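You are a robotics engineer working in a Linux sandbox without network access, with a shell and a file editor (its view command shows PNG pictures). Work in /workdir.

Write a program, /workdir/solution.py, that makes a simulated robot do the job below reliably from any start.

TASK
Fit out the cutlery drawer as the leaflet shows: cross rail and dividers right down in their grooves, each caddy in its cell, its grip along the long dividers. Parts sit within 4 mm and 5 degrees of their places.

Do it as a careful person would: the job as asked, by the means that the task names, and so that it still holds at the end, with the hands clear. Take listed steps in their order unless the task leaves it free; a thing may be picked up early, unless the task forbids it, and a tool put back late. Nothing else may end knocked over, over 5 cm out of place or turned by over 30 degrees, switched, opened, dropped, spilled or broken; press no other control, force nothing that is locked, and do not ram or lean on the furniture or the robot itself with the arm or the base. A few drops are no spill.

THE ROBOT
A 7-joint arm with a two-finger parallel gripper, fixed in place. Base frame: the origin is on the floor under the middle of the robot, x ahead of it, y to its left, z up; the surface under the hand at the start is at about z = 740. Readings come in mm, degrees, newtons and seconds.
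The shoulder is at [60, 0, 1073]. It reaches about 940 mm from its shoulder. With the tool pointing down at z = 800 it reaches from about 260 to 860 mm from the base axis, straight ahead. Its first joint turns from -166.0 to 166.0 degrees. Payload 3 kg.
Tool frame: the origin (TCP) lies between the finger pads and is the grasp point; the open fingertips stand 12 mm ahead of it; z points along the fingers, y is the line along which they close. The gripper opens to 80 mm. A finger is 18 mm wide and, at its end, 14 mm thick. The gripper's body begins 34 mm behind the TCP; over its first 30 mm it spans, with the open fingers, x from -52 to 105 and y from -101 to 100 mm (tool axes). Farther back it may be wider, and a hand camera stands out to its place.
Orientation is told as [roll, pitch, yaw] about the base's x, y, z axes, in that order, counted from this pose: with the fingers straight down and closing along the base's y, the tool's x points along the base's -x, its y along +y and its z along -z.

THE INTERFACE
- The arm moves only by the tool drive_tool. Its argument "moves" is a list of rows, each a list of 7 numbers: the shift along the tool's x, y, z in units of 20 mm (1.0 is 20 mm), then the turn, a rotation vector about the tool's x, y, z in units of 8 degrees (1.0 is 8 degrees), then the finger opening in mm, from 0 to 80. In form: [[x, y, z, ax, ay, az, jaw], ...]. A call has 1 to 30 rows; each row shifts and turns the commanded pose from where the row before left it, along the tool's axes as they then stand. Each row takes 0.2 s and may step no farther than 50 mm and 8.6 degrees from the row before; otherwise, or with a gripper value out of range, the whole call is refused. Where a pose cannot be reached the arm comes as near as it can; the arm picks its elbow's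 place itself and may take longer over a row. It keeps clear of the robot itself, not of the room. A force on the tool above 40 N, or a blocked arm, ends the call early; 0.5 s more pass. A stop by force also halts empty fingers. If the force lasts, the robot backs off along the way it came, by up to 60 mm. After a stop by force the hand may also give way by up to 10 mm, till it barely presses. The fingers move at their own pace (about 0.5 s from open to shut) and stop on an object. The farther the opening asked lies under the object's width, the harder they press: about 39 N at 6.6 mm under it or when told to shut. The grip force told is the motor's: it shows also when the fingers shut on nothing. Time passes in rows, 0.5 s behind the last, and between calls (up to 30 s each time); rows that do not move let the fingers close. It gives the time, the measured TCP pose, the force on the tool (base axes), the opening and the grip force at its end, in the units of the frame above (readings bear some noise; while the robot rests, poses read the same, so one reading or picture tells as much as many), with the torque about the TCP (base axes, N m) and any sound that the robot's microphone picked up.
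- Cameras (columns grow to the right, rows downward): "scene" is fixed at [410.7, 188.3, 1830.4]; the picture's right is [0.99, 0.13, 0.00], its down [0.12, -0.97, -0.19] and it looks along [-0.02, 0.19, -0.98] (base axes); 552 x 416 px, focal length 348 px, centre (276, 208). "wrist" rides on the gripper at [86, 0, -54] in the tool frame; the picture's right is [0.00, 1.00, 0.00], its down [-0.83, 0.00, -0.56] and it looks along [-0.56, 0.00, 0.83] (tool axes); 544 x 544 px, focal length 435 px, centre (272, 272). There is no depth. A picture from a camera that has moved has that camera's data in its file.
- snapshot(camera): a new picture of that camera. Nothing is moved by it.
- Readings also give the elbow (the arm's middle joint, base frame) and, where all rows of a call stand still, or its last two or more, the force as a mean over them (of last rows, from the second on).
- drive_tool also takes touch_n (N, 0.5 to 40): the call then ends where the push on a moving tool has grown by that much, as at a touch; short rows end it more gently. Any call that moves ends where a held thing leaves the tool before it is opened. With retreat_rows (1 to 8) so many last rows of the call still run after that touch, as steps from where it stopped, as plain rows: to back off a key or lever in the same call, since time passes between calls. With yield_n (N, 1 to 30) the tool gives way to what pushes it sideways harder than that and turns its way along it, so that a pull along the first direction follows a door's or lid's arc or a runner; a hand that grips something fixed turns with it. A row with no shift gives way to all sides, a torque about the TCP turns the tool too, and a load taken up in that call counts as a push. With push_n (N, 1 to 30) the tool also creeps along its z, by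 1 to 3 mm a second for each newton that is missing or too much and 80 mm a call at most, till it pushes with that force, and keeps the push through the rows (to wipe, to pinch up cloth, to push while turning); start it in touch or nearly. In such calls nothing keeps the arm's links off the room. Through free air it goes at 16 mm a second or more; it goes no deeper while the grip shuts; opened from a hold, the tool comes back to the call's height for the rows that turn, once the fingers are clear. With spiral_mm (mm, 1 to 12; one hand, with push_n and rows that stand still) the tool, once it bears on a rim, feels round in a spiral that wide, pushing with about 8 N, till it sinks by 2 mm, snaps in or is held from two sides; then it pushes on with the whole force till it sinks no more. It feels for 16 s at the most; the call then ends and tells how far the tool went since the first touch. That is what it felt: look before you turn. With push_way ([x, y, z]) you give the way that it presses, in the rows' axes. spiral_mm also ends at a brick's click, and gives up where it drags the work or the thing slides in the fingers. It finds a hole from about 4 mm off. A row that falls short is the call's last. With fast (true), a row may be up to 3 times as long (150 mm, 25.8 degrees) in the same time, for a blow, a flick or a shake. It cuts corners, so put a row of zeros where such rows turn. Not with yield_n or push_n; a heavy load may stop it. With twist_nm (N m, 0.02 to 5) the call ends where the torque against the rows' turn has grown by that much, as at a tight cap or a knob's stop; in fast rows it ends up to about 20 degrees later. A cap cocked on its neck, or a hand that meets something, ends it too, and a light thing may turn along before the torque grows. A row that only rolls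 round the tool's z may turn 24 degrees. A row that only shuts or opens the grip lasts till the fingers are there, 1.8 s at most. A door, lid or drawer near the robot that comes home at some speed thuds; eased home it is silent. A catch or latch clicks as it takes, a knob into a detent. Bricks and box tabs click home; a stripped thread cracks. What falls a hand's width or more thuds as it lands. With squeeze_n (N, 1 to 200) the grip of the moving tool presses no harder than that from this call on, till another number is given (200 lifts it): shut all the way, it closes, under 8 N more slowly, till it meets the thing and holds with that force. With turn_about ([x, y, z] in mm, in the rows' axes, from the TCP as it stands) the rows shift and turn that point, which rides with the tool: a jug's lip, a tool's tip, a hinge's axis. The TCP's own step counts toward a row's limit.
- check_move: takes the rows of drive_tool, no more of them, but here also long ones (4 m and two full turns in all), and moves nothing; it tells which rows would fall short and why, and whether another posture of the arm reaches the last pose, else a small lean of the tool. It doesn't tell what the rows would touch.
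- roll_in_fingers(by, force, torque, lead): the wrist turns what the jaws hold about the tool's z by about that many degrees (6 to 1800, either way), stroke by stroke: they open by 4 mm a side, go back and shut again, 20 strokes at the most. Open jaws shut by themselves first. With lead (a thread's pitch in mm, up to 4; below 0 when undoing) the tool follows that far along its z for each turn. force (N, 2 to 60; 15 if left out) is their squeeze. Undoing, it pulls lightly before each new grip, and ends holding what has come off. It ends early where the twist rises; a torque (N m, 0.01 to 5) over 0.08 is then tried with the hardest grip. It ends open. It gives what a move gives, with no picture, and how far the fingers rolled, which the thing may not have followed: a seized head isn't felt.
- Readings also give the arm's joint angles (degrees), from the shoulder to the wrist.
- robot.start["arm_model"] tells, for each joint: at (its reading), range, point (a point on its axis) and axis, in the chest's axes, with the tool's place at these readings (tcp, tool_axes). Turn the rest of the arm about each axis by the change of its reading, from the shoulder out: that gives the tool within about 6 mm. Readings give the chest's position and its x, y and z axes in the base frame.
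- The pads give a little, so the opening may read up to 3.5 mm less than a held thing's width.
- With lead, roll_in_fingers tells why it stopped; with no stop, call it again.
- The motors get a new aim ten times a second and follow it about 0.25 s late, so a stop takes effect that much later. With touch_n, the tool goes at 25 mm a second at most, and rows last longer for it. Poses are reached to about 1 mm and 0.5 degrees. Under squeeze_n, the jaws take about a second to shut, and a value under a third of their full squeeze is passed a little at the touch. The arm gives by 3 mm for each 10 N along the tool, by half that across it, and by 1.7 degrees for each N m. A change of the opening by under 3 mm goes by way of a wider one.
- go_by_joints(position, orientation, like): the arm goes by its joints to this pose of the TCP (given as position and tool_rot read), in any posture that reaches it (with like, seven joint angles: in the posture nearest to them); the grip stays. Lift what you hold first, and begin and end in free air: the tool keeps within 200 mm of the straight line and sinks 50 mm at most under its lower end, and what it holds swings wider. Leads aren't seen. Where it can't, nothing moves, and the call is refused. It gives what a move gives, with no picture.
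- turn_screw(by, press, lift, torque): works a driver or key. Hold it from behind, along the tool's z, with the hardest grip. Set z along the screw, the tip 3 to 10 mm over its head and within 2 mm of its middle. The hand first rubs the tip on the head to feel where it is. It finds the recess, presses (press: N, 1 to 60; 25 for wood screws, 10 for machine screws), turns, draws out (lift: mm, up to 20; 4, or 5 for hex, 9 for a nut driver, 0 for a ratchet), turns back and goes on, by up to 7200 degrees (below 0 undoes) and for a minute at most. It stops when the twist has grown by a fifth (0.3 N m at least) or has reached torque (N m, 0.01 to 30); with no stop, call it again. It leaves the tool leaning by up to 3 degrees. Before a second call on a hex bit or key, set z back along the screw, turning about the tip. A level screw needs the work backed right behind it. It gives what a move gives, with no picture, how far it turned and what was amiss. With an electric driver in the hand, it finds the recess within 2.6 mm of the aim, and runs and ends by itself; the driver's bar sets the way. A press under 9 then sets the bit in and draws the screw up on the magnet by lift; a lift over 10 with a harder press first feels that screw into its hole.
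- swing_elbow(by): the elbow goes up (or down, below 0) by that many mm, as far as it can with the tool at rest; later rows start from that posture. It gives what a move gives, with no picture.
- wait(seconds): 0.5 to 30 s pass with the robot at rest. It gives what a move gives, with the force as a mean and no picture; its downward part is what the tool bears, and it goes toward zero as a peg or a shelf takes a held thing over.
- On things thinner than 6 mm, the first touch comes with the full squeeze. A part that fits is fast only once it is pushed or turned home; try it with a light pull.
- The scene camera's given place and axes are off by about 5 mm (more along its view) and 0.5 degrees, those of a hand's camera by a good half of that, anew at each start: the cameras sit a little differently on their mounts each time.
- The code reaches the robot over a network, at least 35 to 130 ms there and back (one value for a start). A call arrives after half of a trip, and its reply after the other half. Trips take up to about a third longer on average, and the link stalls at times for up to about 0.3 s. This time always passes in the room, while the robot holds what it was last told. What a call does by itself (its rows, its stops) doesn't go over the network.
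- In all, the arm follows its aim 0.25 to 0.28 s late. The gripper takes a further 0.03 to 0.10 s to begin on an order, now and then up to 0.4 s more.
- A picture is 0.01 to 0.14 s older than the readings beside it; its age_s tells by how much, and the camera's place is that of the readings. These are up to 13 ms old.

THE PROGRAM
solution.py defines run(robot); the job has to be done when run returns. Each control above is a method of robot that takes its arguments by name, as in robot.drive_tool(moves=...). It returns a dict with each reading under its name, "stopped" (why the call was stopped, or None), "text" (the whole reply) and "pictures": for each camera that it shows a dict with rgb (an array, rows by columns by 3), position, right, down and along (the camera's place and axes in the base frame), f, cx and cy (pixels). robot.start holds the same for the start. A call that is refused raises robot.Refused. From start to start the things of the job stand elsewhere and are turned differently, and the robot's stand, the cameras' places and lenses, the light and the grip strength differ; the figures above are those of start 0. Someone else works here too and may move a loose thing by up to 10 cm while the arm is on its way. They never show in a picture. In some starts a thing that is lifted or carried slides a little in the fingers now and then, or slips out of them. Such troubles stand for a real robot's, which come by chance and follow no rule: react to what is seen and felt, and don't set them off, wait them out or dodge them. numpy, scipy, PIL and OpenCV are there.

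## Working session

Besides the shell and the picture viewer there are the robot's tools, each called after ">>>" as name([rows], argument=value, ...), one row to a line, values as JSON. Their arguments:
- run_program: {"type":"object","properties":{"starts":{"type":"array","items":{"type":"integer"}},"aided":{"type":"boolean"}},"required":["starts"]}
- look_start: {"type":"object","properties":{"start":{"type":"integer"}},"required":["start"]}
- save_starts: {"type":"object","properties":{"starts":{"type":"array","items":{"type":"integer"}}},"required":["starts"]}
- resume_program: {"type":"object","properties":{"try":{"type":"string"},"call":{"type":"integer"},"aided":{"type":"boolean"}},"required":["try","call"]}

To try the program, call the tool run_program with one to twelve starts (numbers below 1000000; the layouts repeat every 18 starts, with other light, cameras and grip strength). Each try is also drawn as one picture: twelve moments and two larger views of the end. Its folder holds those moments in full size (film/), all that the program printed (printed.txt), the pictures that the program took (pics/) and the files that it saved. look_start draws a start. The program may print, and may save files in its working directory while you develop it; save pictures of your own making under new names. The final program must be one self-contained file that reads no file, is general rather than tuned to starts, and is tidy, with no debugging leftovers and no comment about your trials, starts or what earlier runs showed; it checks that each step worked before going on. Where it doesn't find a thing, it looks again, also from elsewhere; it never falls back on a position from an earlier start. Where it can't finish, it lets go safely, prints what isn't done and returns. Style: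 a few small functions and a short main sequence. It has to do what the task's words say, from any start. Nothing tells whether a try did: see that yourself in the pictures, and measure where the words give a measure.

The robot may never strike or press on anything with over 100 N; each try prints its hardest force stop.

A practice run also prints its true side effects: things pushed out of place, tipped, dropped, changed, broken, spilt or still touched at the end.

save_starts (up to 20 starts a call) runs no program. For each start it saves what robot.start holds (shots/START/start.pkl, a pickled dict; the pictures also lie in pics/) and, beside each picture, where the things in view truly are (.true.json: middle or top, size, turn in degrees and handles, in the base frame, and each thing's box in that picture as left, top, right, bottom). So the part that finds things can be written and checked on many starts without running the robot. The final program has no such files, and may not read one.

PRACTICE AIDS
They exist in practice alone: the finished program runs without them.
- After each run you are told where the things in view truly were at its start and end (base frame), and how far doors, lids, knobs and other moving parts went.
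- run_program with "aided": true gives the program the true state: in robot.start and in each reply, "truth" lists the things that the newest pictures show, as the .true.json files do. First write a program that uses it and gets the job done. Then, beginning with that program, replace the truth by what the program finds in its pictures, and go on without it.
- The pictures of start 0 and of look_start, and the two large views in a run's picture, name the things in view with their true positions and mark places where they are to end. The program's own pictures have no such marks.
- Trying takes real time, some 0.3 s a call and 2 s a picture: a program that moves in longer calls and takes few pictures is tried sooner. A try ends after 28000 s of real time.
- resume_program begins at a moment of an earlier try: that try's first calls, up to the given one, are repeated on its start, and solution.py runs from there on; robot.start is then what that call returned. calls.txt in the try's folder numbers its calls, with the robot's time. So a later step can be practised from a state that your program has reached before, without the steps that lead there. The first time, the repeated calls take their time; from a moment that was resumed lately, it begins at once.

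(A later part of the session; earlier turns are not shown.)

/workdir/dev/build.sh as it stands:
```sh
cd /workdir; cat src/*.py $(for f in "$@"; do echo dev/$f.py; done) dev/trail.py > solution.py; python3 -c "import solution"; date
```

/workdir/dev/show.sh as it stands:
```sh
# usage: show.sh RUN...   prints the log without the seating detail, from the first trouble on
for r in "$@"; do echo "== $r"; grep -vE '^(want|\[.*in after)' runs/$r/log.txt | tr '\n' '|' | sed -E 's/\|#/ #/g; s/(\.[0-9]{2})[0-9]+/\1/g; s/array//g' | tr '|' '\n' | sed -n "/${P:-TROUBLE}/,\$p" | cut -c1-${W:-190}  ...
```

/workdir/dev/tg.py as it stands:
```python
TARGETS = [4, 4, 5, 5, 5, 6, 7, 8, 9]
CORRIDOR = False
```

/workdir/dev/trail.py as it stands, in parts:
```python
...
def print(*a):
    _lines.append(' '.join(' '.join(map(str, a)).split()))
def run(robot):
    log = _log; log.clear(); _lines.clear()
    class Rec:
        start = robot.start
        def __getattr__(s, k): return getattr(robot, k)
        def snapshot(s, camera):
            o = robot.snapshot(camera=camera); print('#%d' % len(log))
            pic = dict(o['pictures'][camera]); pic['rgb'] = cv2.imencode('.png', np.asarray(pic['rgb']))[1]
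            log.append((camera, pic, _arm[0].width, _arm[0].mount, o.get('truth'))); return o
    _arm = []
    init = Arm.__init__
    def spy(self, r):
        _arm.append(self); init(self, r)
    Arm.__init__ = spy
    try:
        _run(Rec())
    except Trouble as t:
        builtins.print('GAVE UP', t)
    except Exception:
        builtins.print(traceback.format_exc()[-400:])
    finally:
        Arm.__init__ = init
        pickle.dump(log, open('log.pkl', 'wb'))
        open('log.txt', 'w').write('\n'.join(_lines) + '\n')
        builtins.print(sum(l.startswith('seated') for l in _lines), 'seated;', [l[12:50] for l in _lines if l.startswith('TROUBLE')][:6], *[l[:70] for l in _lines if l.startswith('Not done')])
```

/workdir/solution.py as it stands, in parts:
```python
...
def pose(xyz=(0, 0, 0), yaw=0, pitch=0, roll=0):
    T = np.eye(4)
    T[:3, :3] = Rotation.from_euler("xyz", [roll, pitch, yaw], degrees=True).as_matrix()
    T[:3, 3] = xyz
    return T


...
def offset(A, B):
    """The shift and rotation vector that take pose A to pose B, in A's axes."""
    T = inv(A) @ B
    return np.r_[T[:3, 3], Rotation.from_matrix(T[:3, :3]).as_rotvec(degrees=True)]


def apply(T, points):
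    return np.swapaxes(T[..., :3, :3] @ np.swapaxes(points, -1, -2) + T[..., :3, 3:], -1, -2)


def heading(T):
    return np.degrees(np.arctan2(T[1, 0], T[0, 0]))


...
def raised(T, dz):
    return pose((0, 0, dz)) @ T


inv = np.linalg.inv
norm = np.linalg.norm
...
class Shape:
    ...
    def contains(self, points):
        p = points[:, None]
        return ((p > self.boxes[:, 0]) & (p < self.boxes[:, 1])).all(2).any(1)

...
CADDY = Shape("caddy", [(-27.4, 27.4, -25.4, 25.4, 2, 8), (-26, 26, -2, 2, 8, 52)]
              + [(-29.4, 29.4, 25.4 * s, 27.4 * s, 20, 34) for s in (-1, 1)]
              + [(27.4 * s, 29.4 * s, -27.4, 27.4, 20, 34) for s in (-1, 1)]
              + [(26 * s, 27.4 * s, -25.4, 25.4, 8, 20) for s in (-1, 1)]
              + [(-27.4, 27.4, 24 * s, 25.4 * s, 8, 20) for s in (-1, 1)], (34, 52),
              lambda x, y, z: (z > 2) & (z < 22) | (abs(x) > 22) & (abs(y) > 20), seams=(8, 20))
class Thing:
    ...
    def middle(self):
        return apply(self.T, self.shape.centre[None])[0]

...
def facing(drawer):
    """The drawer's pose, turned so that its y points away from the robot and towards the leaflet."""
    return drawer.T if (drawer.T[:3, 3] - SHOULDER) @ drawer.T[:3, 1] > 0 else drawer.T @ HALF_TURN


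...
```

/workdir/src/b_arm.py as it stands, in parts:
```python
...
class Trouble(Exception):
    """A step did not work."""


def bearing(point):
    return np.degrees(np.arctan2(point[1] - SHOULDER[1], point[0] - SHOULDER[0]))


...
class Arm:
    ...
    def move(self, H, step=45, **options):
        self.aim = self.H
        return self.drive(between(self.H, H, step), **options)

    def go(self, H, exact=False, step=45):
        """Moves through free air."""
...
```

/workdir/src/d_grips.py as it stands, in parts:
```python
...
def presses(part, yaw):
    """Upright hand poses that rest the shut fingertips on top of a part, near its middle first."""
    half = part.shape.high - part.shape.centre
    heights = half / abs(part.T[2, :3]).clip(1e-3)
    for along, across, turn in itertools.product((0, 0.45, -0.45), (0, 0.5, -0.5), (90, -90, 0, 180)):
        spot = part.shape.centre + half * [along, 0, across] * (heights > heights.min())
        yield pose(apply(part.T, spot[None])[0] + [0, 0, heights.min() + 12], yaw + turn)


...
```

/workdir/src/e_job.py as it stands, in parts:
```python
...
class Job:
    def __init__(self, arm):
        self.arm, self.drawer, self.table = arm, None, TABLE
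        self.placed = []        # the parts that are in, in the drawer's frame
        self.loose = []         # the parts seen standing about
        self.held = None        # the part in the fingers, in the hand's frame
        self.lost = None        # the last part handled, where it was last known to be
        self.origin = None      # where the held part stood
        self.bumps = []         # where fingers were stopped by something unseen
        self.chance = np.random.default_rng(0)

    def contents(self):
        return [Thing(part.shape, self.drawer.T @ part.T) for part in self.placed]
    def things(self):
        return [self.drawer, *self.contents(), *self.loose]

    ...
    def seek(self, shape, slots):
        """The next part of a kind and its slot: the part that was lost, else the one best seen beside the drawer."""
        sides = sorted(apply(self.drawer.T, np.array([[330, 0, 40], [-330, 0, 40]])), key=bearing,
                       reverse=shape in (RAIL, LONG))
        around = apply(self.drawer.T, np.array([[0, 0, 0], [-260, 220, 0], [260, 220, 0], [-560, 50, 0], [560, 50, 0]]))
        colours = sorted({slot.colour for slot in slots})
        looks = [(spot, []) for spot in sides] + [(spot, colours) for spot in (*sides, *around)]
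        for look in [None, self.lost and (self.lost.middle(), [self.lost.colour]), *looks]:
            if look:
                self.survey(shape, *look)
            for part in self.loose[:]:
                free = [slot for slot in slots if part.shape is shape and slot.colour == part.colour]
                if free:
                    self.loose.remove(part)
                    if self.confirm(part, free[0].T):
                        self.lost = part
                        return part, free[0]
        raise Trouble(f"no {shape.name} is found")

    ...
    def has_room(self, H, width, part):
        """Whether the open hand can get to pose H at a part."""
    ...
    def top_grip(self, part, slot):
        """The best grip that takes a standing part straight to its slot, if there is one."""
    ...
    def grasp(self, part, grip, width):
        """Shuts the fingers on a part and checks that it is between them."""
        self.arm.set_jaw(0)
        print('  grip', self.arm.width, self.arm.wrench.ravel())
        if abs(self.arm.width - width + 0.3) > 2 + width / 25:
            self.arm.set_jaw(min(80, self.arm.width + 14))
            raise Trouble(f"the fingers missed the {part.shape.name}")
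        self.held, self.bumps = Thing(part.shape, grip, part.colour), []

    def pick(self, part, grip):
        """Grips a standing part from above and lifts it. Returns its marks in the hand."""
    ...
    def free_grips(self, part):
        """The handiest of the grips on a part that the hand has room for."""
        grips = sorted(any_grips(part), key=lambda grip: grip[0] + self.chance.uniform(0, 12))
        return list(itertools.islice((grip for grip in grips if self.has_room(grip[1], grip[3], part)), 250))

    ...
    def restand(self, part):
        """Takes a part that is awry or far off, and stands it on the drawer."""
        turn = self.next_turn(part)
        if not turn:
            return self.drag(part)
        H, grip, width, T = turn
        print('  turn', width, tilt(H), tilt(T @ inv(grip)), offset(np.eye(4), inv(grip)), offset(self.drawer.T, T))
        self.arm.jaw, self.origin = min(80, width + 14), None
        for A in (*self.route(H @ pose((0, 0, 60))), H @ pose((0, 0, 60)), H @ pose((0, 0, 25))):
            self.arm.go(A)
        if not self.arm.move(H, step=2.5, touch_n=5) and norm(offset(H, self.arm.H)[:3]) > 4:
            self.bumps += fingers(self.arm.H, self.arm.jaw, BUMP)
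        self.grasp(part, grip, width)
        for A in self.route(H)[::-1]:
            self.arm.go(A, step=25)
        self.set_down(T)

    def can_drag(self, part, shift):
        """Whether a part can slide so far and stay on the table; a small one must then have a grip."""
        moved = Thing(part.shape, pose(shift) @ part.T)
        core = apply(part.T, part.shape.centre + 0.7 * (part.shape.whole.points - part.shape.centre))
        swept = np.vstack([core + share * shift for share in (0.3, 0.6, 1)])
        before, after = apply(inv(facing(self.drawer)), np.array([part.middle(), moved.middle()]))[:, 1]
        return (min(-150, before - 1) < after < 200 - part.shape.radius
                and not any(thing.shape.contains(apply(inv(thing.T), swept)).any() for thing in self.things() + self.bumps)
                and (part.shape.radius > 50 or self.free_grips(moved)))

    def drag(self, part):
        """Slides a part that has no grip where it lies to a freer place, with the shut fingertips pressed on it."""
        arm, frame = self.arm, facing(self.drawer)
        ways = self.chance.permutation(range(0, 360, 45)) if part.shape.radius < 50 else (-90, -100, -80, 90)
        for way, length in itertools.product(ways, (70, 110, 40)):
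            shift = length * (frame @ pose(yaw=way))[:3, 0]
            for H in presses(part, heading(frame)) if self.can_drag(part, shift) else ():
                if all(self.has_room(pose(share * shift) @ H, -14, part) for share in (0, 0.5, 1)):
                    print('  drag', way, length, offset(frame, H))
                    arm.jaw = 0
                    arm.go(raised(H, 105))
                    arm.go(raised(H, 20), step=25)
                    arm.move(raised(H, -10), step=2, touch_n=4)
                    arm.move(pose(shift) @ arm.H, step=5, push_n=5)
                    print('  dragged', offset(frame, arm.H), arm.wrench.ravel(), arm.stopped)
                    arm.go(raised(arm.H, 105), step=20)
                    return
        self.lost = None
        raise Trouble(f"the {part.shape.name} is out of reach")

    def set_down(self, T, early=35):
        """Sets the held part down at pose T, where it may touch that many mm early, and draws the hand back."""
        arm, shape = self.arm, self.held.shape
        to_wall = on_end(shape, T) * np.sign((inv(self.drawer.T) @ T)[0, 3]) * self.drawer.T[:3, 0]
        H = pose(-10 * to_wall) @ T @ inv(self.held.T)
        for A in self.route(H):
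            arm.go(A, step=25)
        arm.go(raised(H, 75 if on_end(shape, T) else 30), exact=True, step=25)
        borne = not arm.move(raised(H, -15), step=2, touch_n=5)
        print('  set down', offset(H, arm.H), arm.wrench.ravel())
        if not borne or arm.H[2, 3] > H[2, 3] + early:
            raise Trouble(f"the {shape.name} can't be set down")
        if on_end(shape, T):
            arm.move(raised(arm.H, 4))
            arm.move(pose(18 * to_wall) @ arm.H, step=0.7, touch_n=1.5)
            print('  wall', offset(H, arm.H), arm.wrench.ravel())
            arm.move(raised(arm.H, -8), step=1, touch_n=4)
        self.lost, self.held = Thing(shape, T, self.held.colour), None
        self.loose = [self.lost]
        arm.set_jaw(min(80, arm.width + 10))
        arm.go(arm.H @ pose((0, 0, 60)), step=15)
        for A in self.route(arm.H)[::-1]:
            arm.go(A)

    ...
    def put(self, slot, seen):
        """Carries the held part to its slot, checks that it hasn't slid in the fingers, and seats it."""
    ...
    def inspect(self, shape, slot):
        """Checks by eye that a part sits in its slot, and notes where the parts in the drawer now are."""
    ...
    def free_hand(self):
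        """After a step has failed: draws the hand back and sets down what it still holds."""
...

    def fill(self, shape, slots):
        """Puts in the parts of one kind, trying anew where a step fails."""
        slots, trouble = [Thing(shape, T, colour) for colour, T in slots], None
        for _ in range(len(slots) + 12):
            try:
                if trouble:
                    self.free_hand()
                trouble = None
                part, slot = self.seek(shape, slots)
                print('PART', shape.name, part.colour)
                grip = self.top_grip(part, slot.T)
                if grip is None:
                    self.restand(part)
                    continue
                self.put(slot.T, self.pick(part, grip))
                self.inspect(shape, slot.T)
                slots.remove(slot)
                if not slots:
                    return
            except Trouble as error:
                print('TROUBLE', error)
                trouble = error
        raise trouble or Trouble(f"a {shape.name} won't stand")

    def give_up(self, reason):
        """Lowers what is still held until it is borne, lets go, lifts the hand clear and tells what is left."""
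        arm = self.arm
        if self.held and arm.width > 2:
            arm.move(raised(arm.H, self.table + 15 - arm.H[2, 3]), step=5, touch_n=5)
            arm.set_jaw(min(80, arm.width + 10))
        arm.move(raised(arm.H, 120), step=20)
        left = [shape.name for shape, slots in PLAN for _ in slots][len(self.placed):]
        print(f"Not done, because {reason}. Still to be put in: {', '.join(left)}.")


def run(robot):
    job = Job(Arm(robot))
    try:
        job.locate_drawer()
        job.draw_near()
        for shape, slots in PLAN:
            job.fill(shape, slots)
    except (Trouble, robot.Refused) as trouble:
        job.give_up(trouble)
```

```bash
cd /workdir; P=TROUBLE N=110 W=170 sh dev/show.sh 031_start1
```

```text
== 031_start1
TROUBLE the arm was stopped: stopped in row 1: the held thing left the tool; the commanded pose is now the measured one #17 #18
drawer 0.9 [-0.1 -0. 0. 0. 0. -0. ] #19 #20 #21
seek long divider ['wood'] [('lo', 'wo', 84, 50, ([137.9, 750. , 769.9]), 89), ('lo', 'wo', 84, 51, ([115.8, 770.6, 774.7]), 0), ('lo', 'wo', 91, 56, ([ 79.8, 805. , 773.
close 3 0.93 [137.8 750. 769.9] 88.65 moved [-0. 0.1 0.1 0.3 -0.2 0.3]
PART long divider wood
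drag -90 40 [-302.6 -87. 45. 0. 0. 90. ]
dragged [-302.5 -124.7 44.7 0.1 -0.1 90.3] [ 0.8 0.3 4.1 -0. -0. 0. ] None #25
close 1 0.79 [114.4 770.5 774.9] 1.20e-06 moved [-1.1 0.8 0.2 -0.2 0.1 -0.1]
PART long divider wood
TROUBLE the hand met something #26 #27
drawer 0.93 [0.2 0. 0. 0. 0. 0. ] #28 #29 #30
seek long divider ['wood'] [('lo', 'wo', 79, 49, ([111.2, 723.8, 770.2]), 88), ('lo', 'wo', 88, 48, ([115.4, 770.6, 774.8]), 0), ('lo', 'wo', 90, 57, ([ 79.8, 804.6, 773.
close 3 0.86 [111.3 723.7 770.2] 89.80 moved [ 0. -0.4 -0.1 -1.1 -0.2 -0. ]
PART long divider wood
turn 50 0.22 2.09e-06 [-123.2 -12. 25. 0. -127.3 127.3] [-78.3 83.3 65.8 -84.9 -35.2 35.2]
grip 49.1 [0.3 0.1 0.1 0. 0. 0. ]
set down [-0.3 -0.5 -0.1 -0.2 0.1 0.1] [-0.6 0.5 0.4 -0. 0. 0.1] #34 #35 #36
close 3 0.85 [417.8 739.7 807.3] 91.24 moved [ 0.9 -1.2 -0.1 -1.2 -0.1 -0.2]
PART long divider wood
turn 50 30.20 57.00 [ -35.8 -10.7 25. -29.6 -110.4 110.4] [-128.6 -114. 145.5 -70.7 67.1 67.1]
grip 49.2 [ 0.3 0.1 1. 0.1 0. -0. ]
TROUBLE the arm was stopped: stopped in row 7: the held thing left the tool; the commanded pose is now the measured one #37 #38
drawer 0.93 [-0.1 -0.2 0. 0. 0. -0. ] #39 #40 #41
seek long divider ['wood'] [('lo', 'wo', 83, 54, ([134.9, 575.1, 754.5]), 90), ('lo', 'wo', 97, 54, ([115.7, 770.9, 775.2]), 0)] #42 #43 #44
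close 3 0.83 [134.7 574.6 756.8] 97.85 moved [-0.7 -5.6 -0. -7.7 0.2 -0.8]
PART long divider wood
turn 50 11.99 77.00 [ 1.7 -11.8 25. 89.8 7.9 7.9] [-128.6 -64. 145.5 67.8 -71.5 71.5]
grip 0.1 [-1.8 0.1 2.8 0. 0. -0. ]
TROUBLE the fingers missed the long divider #45 #46
drawer 0.92 [1.9 1. 0. 0. 0. 0.3] #47 #48 #49
seek long divider ['wood'] [('lo', 'wo', 80, 63, ([158.7, 555.2, 751.1]), 85), ('lo', 'wo', 92, 52, ([115.8, 770.9, 774.7]), 0), ('lo', 'wo', 93, 40, ([ 80.3, 804.8, 774.
close 3 0.76 [159.2 555.1 754.1] 95.35 moved [ 0.1 -7.2 0.1 -9.7 0.1 -0.9]
PART long divider wood
turn 50 8.35 77.00 [-29.1 -11.8 25. 89.8 7.9 7.9] [-128.6 -64. 145.5 67.8 -71.5 71.5]
grip 0.0 [-1.1 -0.4 4.7 0. 0. 0. ]
TROUBLE the fingers missed the long divider #53 #54
drawer 0.93 [0.3 0.1 0. 0. 0. 0. ] #55 #56 #57
seek long divider ['wood'] [('lo', 'wo', 81, 67, ([173.4, 557.8, 751.7]), 87), ('lo', 'wo', 91, 50, ([116. , 771.2, 774.5]), 0)] #58 #59 #60
close 3 0.81 [173.3 557.7 751.5] 88.47 moved [ 0. -0.1 0.1 -0.7 -0.1 -0. ]
PART long divider wood
turn 50 2.99 2.95e-06 [-123.2 -8. 25. 0. -127.3 127.3] [-78.3 83.3 65.8 -84.9 -35.2 35.2]
grip 49.3 [-0.1 -0.1 0.2 -0. 0. 0. ]
set down [-1.6 0.9 0.4 0. 0.4 0.3] [-0.5 -0.6 0.1 -0. 0. -0. ] #61 #62 #63
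close 3 0.84 [419.2 738.8 807.2] 91.15 moved [ 0.9 -1. -0.2 -1.2 -0.4 -0.2]
PART long divider wood
turn 50 30.17 57.00 [ -35.8 -10.7 25. -29.6 -110.4 110.4] [-128.6 -114. 145.5 -70.7 67.1 67.1]
grip 49.1 [-0.1 -0. 1.9 0.1 -0. 0. ]
set down [-0.3 0.2 -0.6 0.2 0.1 -0.1] [-0.8 -0.3 0.8 -0. -0. 0. ]
wall [ 13. 0.5 -13.1 0.3 0.1 -0. ] [ 0.8 -0.5 -1. -0.1 -0.1 0. ] #64 #65 #66
close 3 0.42 [257. 630.4 888.5] 89.33 moved [-2.2 7.7 -0.4 -0. -0.7 2.7] #67 #68
drawer 0.89 [ 0.5 -0.3 0. 0. 0. -0. ] #69 #70 #71
seek long divider ['wood'] [('lo', 'wo', 90, 56, ([217.6, 670.7, 791.6]), 89), ('lo', 'wo', 94, 57, ([115.6, 771. , 775.1]), 0), ('lo', 'wo', 89, 26, ([ 79.9, 805.3, 774.
close 3 0.91 [217.4 670.6 791.6] 90.22 moved [-0.1 -0.5 -0.2 -1. 0. 0.2]
PART long divider wood
turn 50 35.78 67.00 [ -0. 2. 25. -20.5 -116.4 116.4] [-128.6 -114. 145.5 -70.7 67.1 67.1]
grip 49.6 [-0. 0.2 -0. -0. 0. -0. ]
TROUBLE the arm was stopped: stopped in row 10: the held thing left the tool; the commanded pose is now the measured one #75 #76
drawer 0.93 [-0.1 -0.2 0. 0. 0. -0. ] #77 #78 #79
seek long divider ['wood'] [('lo', 'wo', 85, 35, ([282.2, 868.9, 761.8]), 93), ('lo', 'wo', 95, 56, ([115.9, 770.9, 775. ]), 0)] #80 #81 #82
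close 3 0.85 [281.4 868.6 762.1] 93.79 moved [ 0.6 -0.4 -0.6 -0.3 -0. -0.1]
PART long divider wood
turn 50 5.06 10.00 [124.9 -11.8 25. 89.8 7.9 7.9] [-113.7 118.7 65.8 -41.8 100.8 -100.8]
grip 49.0 [ 0.1 -0. -0. -0. -0.1 -0.1]
set down [-0.9 -1.2 -1.3 0.1 0.2 0.1] [-0.7 -1.6 0.3 0. -0. 0. ] #83 #84 #85
close 3 0.81 [420.8 739.5 807.3] 91.46 moved [-2.4 -1.3 -1. -1.5 0.2 0.1]
PART long divider wood
turn 50 30.17 57.00 [ 5. -10.7 25. 87.8 23.5 23.5] [-128.6 -64. 145.5 67.8 -71.5 71.5]
grip 49.2 [ 0. -0.2 0.1 0. 0. -0. ]
set down [ 1.2 0.8 -2. 0.1 0.1 -0.2] [-0.8 -1.1 1.5 0. -0. -0. ]
wall [ 8.3 0.7 -6.5 0.2 0.1 -0.2] [ 0.2 0.1 -0.8 -0. 0. 0. ] #86 #87 #88
close 3 0.84 [260.3 625. 886.6] 89.94 moved [0.3 2. 1.6 0.2 0. 1.9]
PART long divider wood
turn 8 89.94 3.30e-06 [ 0. 0. 38. 0. 0. 180.] [ -0. -154. 84.5 0. 0. 0. ]
grip 7.6 [-0. -0.1 -0.1 0. -0. 0. ]
set down [ 0.5 0.2 -1. -0.1 0.3 0.1] [ 0.8 0.4 1.5 -0.1 -0.1 -0. ] #89
close 1 0.92 [308.1 489.6 850.4] 8.53e-07 moved [-2. -0.5 0. 0. 0. -0.1]
PART long divider wood
grip 7.8 [-0.1 -0.1 0.1 0. 0. -0. ] #90
held [ 0.2 -0.1 -28.5 0. 0.1 -0. ] #91 #92
width 7.8 marks [0.5 0.1 0.3 2.1]
drawer 0.87 [-0.1 -0.5 0. 0. 0. 0.1]
seated [ 0.6 -0.3 -1.5 0.6 -0.2 -0.7] [-0.3 0. 1.1 -0.3 -0. 4. ] #93 #94
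drawer 0.92 [ 0.1 0.8 0. 0. 0. -0.1]
inspect long divider 0.84 [-0.5 -0.2 -0.3 -0. 0. -0. ] #95 #96 #97
seek long divider [] [('lo', 'wo', 95, 56, ([115.2, 770.7, 775. ]), 0), ('lo', 'wo', 91, 56, ([ 79.3, 805. , 774.1]), 0)] #98
close 1 0.79 [114.8 770.1 774.9] 8.53e-07 moved [-0.8 -0.2 -0.1 -0.1 0. 0.1]
PART long divider wood
grip 7.8 [ 0.4 -0.4 0.4 0.1 -0. 0.1] #99
held [ 0.7 -0.1 -27.9 0. -0.4 0. ] #100 #101
width 7.5 marks [0.2 0.8 0.1 0.1]
drawer 0.93 [-0. -0.4 0. 0. 0. 0.1]
seated [ 0.2 0.4 -0.5 0.2 -0.3 0.5] [-0.7 -0.2 2.2 -0.7 0. 2.8] #102 #103
drawer 0.89 [ 0.1 0.5 0. 0. 0. -0. ]
inspect long divider 0.93 [ 0.3 0.2 -1.1 -0.1 0.2 -0.2]
```

```bash
cd /workdir; cat dev/dump.py; python3 dev/dump.py 030_start8 /tmp/a.png 3 0.8 22 23 24 80 81 82; ls runs/030_start8 runs/030_start8/film
```

```text
import sys,pickle,cv2,numpy as np
from PIL import Image,ImageDraw
# usage: dump.py run out cols scale idx...
run,out,cols,sc=sys.argv[1],sys.argv[2],int(sys.argv[3]),float(sys.argv[4])
log=pickle.load(open(f'runs/{run}/log.pkl','rb'))
idx=[int(i) for i in sys.argv[5:]] or range(len(log))
S=int(544*sc);M=Image.new('RGB',(S*cols,S*((len(idx)+cols-1)//cols)))
for k,i in enumerate(idx):
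    a=log[i][1]['rgb'];a=np.asarray(a if a.ndim==3 else cv2.imdecode(a,1),float);im=Image.fromarray(np.clip(a*110/a.mean(),0,255).astype('uint8')).resize((S,S),Image.LANCZOS)
    ImageDraw.Draw(im).text((4,4),str(i),fill=(0,255,255));M.paste(im,(k%cols*S,k//cols*S))
M.save(out);print(len(log))
131
runs/030_start8:
calls.txt
film
film.png
log.pkl
log.txt
pics
printed.txt
solution.py

runs/030_start8/film:
00_0s.png
01_34s.png
02_71s.png
03_109s.png
04_155s.png
05_247s.png
06_308s.png
07_430s.png
08_616s.png
09_820s.png
10_933s.png
11_1082s.png
```

View /tmp/a.png

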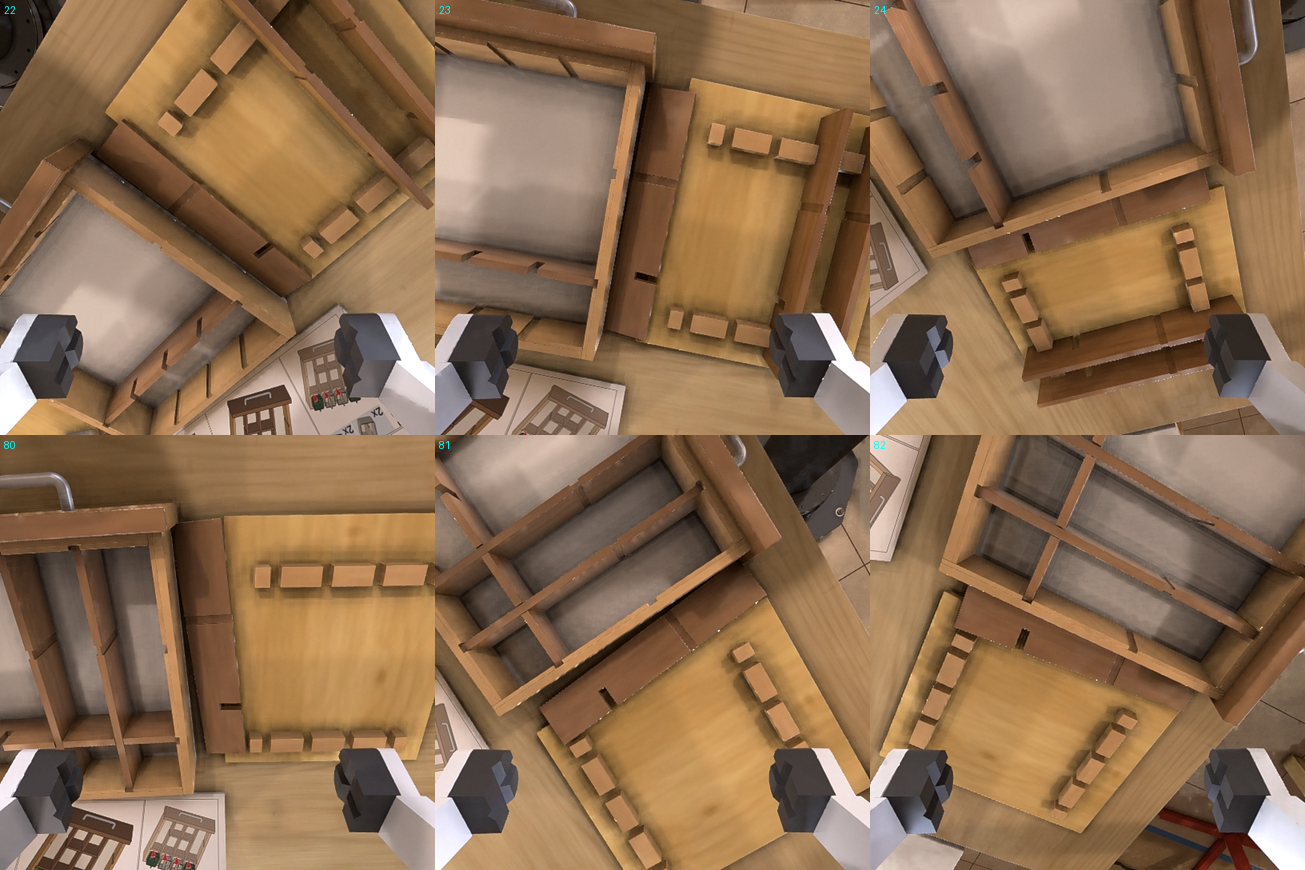

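```bash
cd /workdir; for d in runs/0{17,18,19,22,23,27,28,29,30,31}_*; do [ -f $d/log.txt ] || continue; echo "$(basename $d) $(grep -c '^grip' $d/log.txt) $(grep -c 'left the tool' $d/log.txt) $(grep -c 'slid in' $d/log.txt) $(grep -c 'slipped out' $d/log.txt) $(grep -c 'met something' $d/log.txt)"; done | awk '{split($1,a,"_start"); s=a[2]; g[s]+=$2; l[s]+=$3; sl[s]+=$4; so[s]+=$5; m[s]+=$6; r[s]=r[s]" "a[1]":"$3"/"$2} END{for(s in g) print s, "grips",g[s],"left",l[s],"slid",sl[s],"out",so[s],"met",m[s], r[s]}' | sort -n
```

```text
0 grips 28 left 0 slid 0 out 0 met 0  017:0/3 019:0/12 031:0/13
1 grips 38 left 6 slid 1 out 0 met 1  017:0/3 019:1/17 028:2/4 031:3/14
2 grips 28 left 4 slid 1 out 0 met 0  017:0/3 019:1/1 022:0/11 029:1/7 030:2/6
3 grips 21 left 0 slid 0 out 0 met 0  017:0/3 023:0/14 027:0/4
4 grips 7 left 0 slid 0 out 0 met 0  017:0/3 023:0/4
5 grips 14 left 2 slid 0 out 0 met 0  017:0/3 023:0/4 029:2/7
6 grips 26 left 0 slid 0 out 0 met 0  017:0/3 018:0/11 028:0/12
7 grips 23 left 1 slid 3 out 0 met 2  018:0/15 030:1/8
8 grips 13 left 0 slid 0 out 0 met 0  017:0/3 023:0/3 029:0/3 030:0/4
9 grips 25 left 0 slid 0 out 0 met 0  017:0/3 018:0/11 028:0/11
10 grips 23 left 0 slid 0 out 0 met 0  017:0/2 019:0/10 028:0/11
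11 grips 14 left 2 slid 0 out 0 met 0  017:0/3 023:1/1 029:1/5 030:0/5
12 grips 32 left 0 slid 0 out 0 met 0  017:0/3 023:0/26 027:0/3
13 grips 26 left 0 slid 1 out 0 met 0  023:0/5 028:0/10 031:0/11
14 grips 23 left 0 slid 0 out 0 met 0  018:0/11 028:0/12
15 grips 20 left 1 slid 1 out 0 met 0  019:0/6 022:0/10 029:1/4
16 grips 30 left 2 slid 1 out 0 met 0  023:0/2 028:0/14 031:2/14
17 grips 24 left 0 slid 3 out 0 met 0  019:0/11 028:0/13
18 grips 13 left 0 slid 0 out 0 met 0  022:0/13
19 grips 12 left 0 slid 1 out 0 met 0  022:0/12
20 grips 10 left 0 slid 0 out 0 met 0  022:0/10
21 grips 11 left 0 slid 0 out 0 met 0  022:0/11
22 grips 10 left 0 slid 0 out 0 met 0  022:0/10
23 grips 11 left 1 slid 0 out 0 met 0  022:1/11
24 grips 11 left 1 slid 0 out 0 met 0  022:1/11
25 grips 10 left 0 slid 0 out 0 met 0  022:0/10
```

```bash
cd /workdir; for d in runs/0{17,18,19,22,23,27,28,29,30,31}_*; do [ -f $d/log.txt ] || continue; grep -vE '^(want|#|\[.*in after)' $d/log.txt | grep -B4 'left the tool' | grep -E '^(PART|turn|held|TROUBLE|width)' | cut -c1-62 | sed 's/TROUBLE the arm was stopped: stopped in//; s/: the held.*//' | tr '\n' '|' | sed "s/row \([0-9]*\)|/row \1\n/g" | sed "s/^/$(basename $d) /"; done | cut -c1-170
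```

```text
019_start1 PART caddy green|held [ -2. 0. -45. 0. 4. 0.]| row 9
019_start2 PART cross rail wood|held [ 16.7 1. -40.4 0. -0.2 -0. ]| row 1
022_start23 PART caddy green|held [ 0.2 0. -45.6 0. -0.1 0. ]| row 9
022_start24 PART caddy green|held [ 0.6 0. -44.6 0. 0. 0. ]| row 7
023_start11 PART cross rail wood|held [ 16. -0.6 -28.2 0. 0.1 -0. ]| row 7
028_start1 PART long divider wood|held [ 0.1 -0.2 -28.3 0. -0.2 0. ]| row 7
028_start1 PART long divider wood|held [ -0.6 -0.2 -27.7 0. 0.2 0. ]| row 7
029_start11 TROUBLE the cross rail can't be set down|TROUBLE the cross rail can't be set down| row 12
029_start15 PART cross rail wood|held [ 16.8 -0. -27.5 -0. -0. 0. ]| row 1
029_start2 PART cross rail wood|turn 50 47.83659511725539 63.00000000000003 [ 0. 2. 25. 87.8 2| row 8
029_start5 PART cross rail wood|held [ 17. -0.1 -27.8 0.2 0. -180. ]| row 7
029_start5 PART cross rail wood|held [ 16.4 0. -28. 0.3 -0. -180. ]| row 14
030_start2 PART cross rail wood|held [ 16. 0.5 -28. -0. 0.1 -0. ]| row 7
030_start2 width 7.6 marks [0. 0. 0. 1.1 1. 1. ]|TROUBLE the cross rail won't go in| row 10
030_start7 PART long divider wood|held [ 80.9 0.2 -34.8 0. -0.1 0. ]| row 8
031_start1 PART long divider wood|held [ 0.7 0. -28.7 0. 0.1 -0. ]| row 1
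031_start1 PART long divider wood|turn 50 30.203590998017965 57.00000000000003 [ -35.8 -10.7 25.| row 7
031_start1 PART long divider wood|turn 50 35.78958831904078 67.00000000000004 [ -0. 2. 25. -20.5| row 10
031_start16 PART long divider wood|held [ -2.6 0.3 -28.4 0. 4. -0. ]| row 7
031_start16 PART short divider wood|held [ 0.1 0.1 -32.2 -0. -0. -0. ]| row 10
```

```bash
cd /workdir; cp -r src src_v4; python3 - <<'E'
import re
def sub(f,a,b):
    s=open(f).read(); assert s.count(a)==1,(f,a,s.count(a)); open(f,'w').write(s.replace(a,b))
J='src/e_job.py'
sub('src/b_arm.py','''    """A step did not work."""
''','''    """A step did not work."""


class Hopeless(Exception):
    """Trying again won't help."""
''')
sub(J,'''        self.chance = np.random.default_rng(0)

    def contents''','''        self.drags = 0          # how often a part has been slid since one was last gripped
        self.chance = np.random.default_rng(0)

    def contents''')
sub(J,'''        for look in [None, self.lost and (self.lost.middle(), [self.lost.colour]), *looks]:''',
'''        for look in [None] + 2 * [self.lost and (self.lost.middle(), [self.lost.colour]), *looks]:''')
sub(J,'''raise Trouble(f"no {shape.name} is found")''','''raise Hopeless(f"no {shape.name} is found")''')
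sub(J,'''self.held, self.bumps = Thing(part.shape, grip, part.colour), []''','''self.held, self.bumps, self.drags = Thing(part.shape, grip, part.colour), [], 0''')
sub(J,'''        if not self.arm.move(H, step=2.5, touch_n=5) and norm(offset(H, self.arm.H)[:3]) > 4:
''','''        flat = part.shape is not CADDY and abs(part.T[2, 1]) > 0.9 and width > 40
        if not self.arm.move(H @ pose((0, 0, -5 * flat)), step=2.5, touch_n=5) and offset(H, self.arm.H)[2] > 4:
''')
s=open(J).read()
a=s.index('    def can_drag'); b=s.index('    def set_down')
s=s[:a]+'''    def can_drag(self, part, shift):
        """Whether a part can slide so far and stay on the table; a small one must then have a grip."""
        moved = Thing(part.shape, pose(shift) @ part.T)
        core = apply(part.T, part.shape.centre + 0.7 * (part.shape.whole.points - part.shape.centre))
        swept = np.vstack([core + share * shift for share in (0.3, 0.6, 1)])
        before, after = apply(inv(facing(self.drawer)), np.array([part.middle(), moved.middle()]))
        return (min(-150, before[1] - 1) < after[1] < max(200 - part.shape.radius, before[1] + 1)
                and abs(after[0]) < max(400, abs(before[0]) + 1)
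                and not any(thing.shape.contains(apply(inv(thing.T), swept)).any() for thing in self.things() + self.bumps)
                and (part.shape.radius > 50 or self.free_grips(moved)))

    def drag(self, part):
        """Slides a part that has no grip where it lies to a freer place, with the shut fingertips pressed on it."""
        arm, frame = self.arm, facing(self.drawer)
        ways, spots = self.chance.permutation(range(0, 360, 45)), list(presses(part, heading(frame)))
        if part.shape.radius > 50 and self.drags % 2:
            self.chance.shuffle(spots)
        elif part.shape.radius > 50:
            ways = (-90, -100, -80, 90, *ways)
        self.loose, self.drags = [], self.drags + 1
        for way, length in itertools.product(ways, (70, 110, 40) if self.drags < 2 else self.chance.permutation((70, 110, 40))):
            shift = length * (frame @ pose(yaw=way))[:3, 0]
            for H in spots if self.can_drag(part, shift) else ():
                if all(self.has_room(pose(share * shift) @ H, -14, part) for share in (0, 0.5, 1)):
                    print('  drag', way, length, offset(frame, H))
                    arm.jaw = 0
                    arm.go(raised(H, 105))
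                    arm.go(raised(H, 20), step=25)
                    arm.move(raised(H, -10), step=2, touch_n=4)
                    arm.move(pose(shift) @ arm.H, step=5, push_n=5)
                    print('  dragged', offset(frame, arm.H), arm.wrench.ravel(), arm.stopped)
                    arm.go(raised(arm.H, 105), step=20)
                    return
        self.lost = None
        raise Trouble(f"the {part.shape.name} is out of reach")

'''+s[b:]
a=s.index('    def fill'); b=s.index('    def give_up')
s=s[:a]+'''    def put_in_one(self, shape, slots):
        """Puts one part of a kind in and returns its slot, trying anew where a step fails."""
        trouble = None
        for _ in range(30):
            try:
                if trouble:
                    self.free_hand()
                trouble = None
                part, slot = self.seek(shape, slots)
                print('PART', shape.name, part.colour)
                grip = self.top_grip(part, slot.T)
                if grip is None:
                    self.restand(part)
                    continue
                self.put(slot.T, self.pick(part, grip))
                self.inspect(shape, slot.T)
                return slot
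            except Trouble as error:
                print('TROUBLE', error)
                trouble = error
        raise Hopeless(trouble or f"a {shape.name} won't stand")

    def fill(self, shape, slots):
        slots = [Thing(shape, T, colour) for colour, T in slots]
        while slots:
            slots.remove(self.put_in_one(shape, slots))

'''+s[b:]
s=s.replace('except (Trouble, robot.Refused) as trouble','except (Trouble, Hopeless, robot.Refused) as trouble')
open(J,'w').write(s)
sub('src/d_grips.py','itertools.product((0, 0.45, -0.45), (0, 0.5, -0.5)','itertools.product((0, 0.45, -0.45, 0.75, -0.75), (0, 0.5, -0.5)')
sub('dev/trail.py','except Trouble as t','except (Trouble, Hopeless) as t')
E
printf 'TARGETS = [0, 1, 1, 2]\nCORRIDOR = True\n' > dev/tg.py; grep -A2 '^TARGETS' runs/030_start8/solution.py; grep -A1 '^TARGETS' runs/030_start8/solution.py > dev/tg.py; sh dev/build.sh drop tg
```

```text
TARGETS = [0, 0, 1]
CORRIDOR = True

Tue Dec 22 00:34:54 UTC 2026
```

>>> run_program(starts=[8,26], aided=true)

```text
start 8: the program ran to its end; ended at 1407 s after 530 calls; force stops 3, the hardest at 40 N; side effects: none; picture: runs/032_start8/film.png
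truly, at the start (base frame, mm): cutlery drawer box middle [378.0, 419.0, 782.0], turned -44.0 degrees; notched cross rail middle [225.0, 597.0, 774.0], turned 44.0 degrees; long divider middle [120.0, 705.0, 774.0], turned 44.0 degrees; long divider middle [155.0, 669.0, 774.0], turned 44.0 degrees; long divider middle [190.0, 633.0, 774.0], turned 44.0 degrees; short divider middle [488.0, 142.0, 774.0], turned 45.0 degrees; short divider middle [544.0, 85.0, 774.0], turned 45.0 degrees; green caddy middle [477.0, 204.0, 775.0], turned 151.0 degrees; white caddy middle [636.0, 108.0, 775.0], turned -111.0 degrees; white caddy middle [643.0, 328.0, 775.0], turned 11.0 degrees; green caddy middle [726.0, 182.0, 775.0], turned 158.0 degrees; cutlery drawer parts board middle [590.0, 188.0, 752.0], turned -45.0 degrees
truly, at the end (base frame, mm): cutlery drawer box middle [375.0, 414.0, 782.0], turned -43.0 degrees; notched cross rail middle [438.0, 483.0, 773.0], turned 137.0 degrees; long divider middle [49.0, 737.0, 774.0], turned 49.0 degrees; long divider middle [87.0, 705.0, 774.0], turned 49.0 degrees; long divider middle [126.0, 678.0, 774.0], turned 49.0 degrees; short divider middle [488.0, 142.0, 774.0], turned 45.0 degrees; short divider middle [544.0, 85.0, 774.0], turned 45.0 degrees; green caddy middle [477.0, 204.0, 775.0], turned 151.0 degrees; white caddy middle [636.0, 108.0, 775.0], turned -111.0 degrees; white caddy middle [643.0, 328.0, 775.0], turned 11.0 degrees; green caddy middle [726.0, 182.0, 775.0], turned 158.0 degrees; cutlery drawer leaflet middle [623.0, 620.0, 873.0], turned -46.0 degrees; cutlery drawer parts board middle [590.0, 188.0, 752.0], turned -45.0 degrees; cutlery drawer parts board middle [105.0, 689.0, 752.0], turned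 -41.0 degrees
1 seated; ['test drop']

start 26: the program ran to its end; ended at 1274 s after 497 calls; force stops 1, the hardest at 40 N; side effects: none; picture: runs/032_start26/film.png
truly, at the start (base frame, mm): cutlery drawer box middle [378.0, 419.0, 782.0], turned -44.0 degrees; notched cross rail middle [225.0, 597.0, 774.0], turned 44.0 degrees; long divider middle [120.0, 705.0, 774.0], turned 44.0 degrees; long divider middle [155.0, 669.0, 774.0], turned 44.0 degrees; long divider middle [190.0, 633.0, 774.0], turned 44.0 degrees; short divider middle [488.0, 142.0, 774.0], turned 45.0 degrees; short divider middle [544.0, 85.0, 774.0], turned 45.0 degrees; green caddy middle [477.0, 204.0, 775.0], turned 151.0 degrees; white caddy middle [636.0, 108.0, 775.0], turned -111.0 degrees; white caddy middle [643.0, 328.0, 775.0], turned 11.0 degrees; green caddy middle [726.0, 182.0, 775.0], turned 158.0 degrees; cutlery drawer parts board middle [590.0, 188.0, 752.0], turned -45.0 degrees
truly, at the end (base frame, mm): cutlery drawer box middle [376.0, 414.0, 782.0], turned -43.0 degrees; notched cross rail middle [439.0, 482.0, 773.0], turned 137.0 degrees; long divider middle [81.0, 763.0, 774.0], turned 37.0 degrees; long divider middle [111.0, 723.0, 774.0], turned 37.0 degrees; long divider middle [142.0, 683.0, 774.0], turned 37.0 degrees; short divider middle [488.0, 142.0, 774.0], turned 45.0 degrees; short divider middle [544.0, 85.0, 774.0], turned 45.0 degrees; green caddy middle [477.0, 204.0, 775.0], turned 151.0 degrees; white caddy middle [636.0, 108.0, 775.0], turned -111.0 degrees; white caddy middle [643.0, 328.0, 775.0], turned 11.0 degrees; green caddy middle [726.0, 182.0, 775.0], turned 158.0 degrees; cutlery drawer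 leaflet middle [623.0, 620.0, 873.0], turned -46.0 degrees; cutlery drawer parts board middle [590.0, 188.0, 752.0], turned -45.0 degrees; cutlery drawer parts board middle [126.0, 703.0, 752.0], turned -53.0 degrees
1 seated; ['test drop']
```

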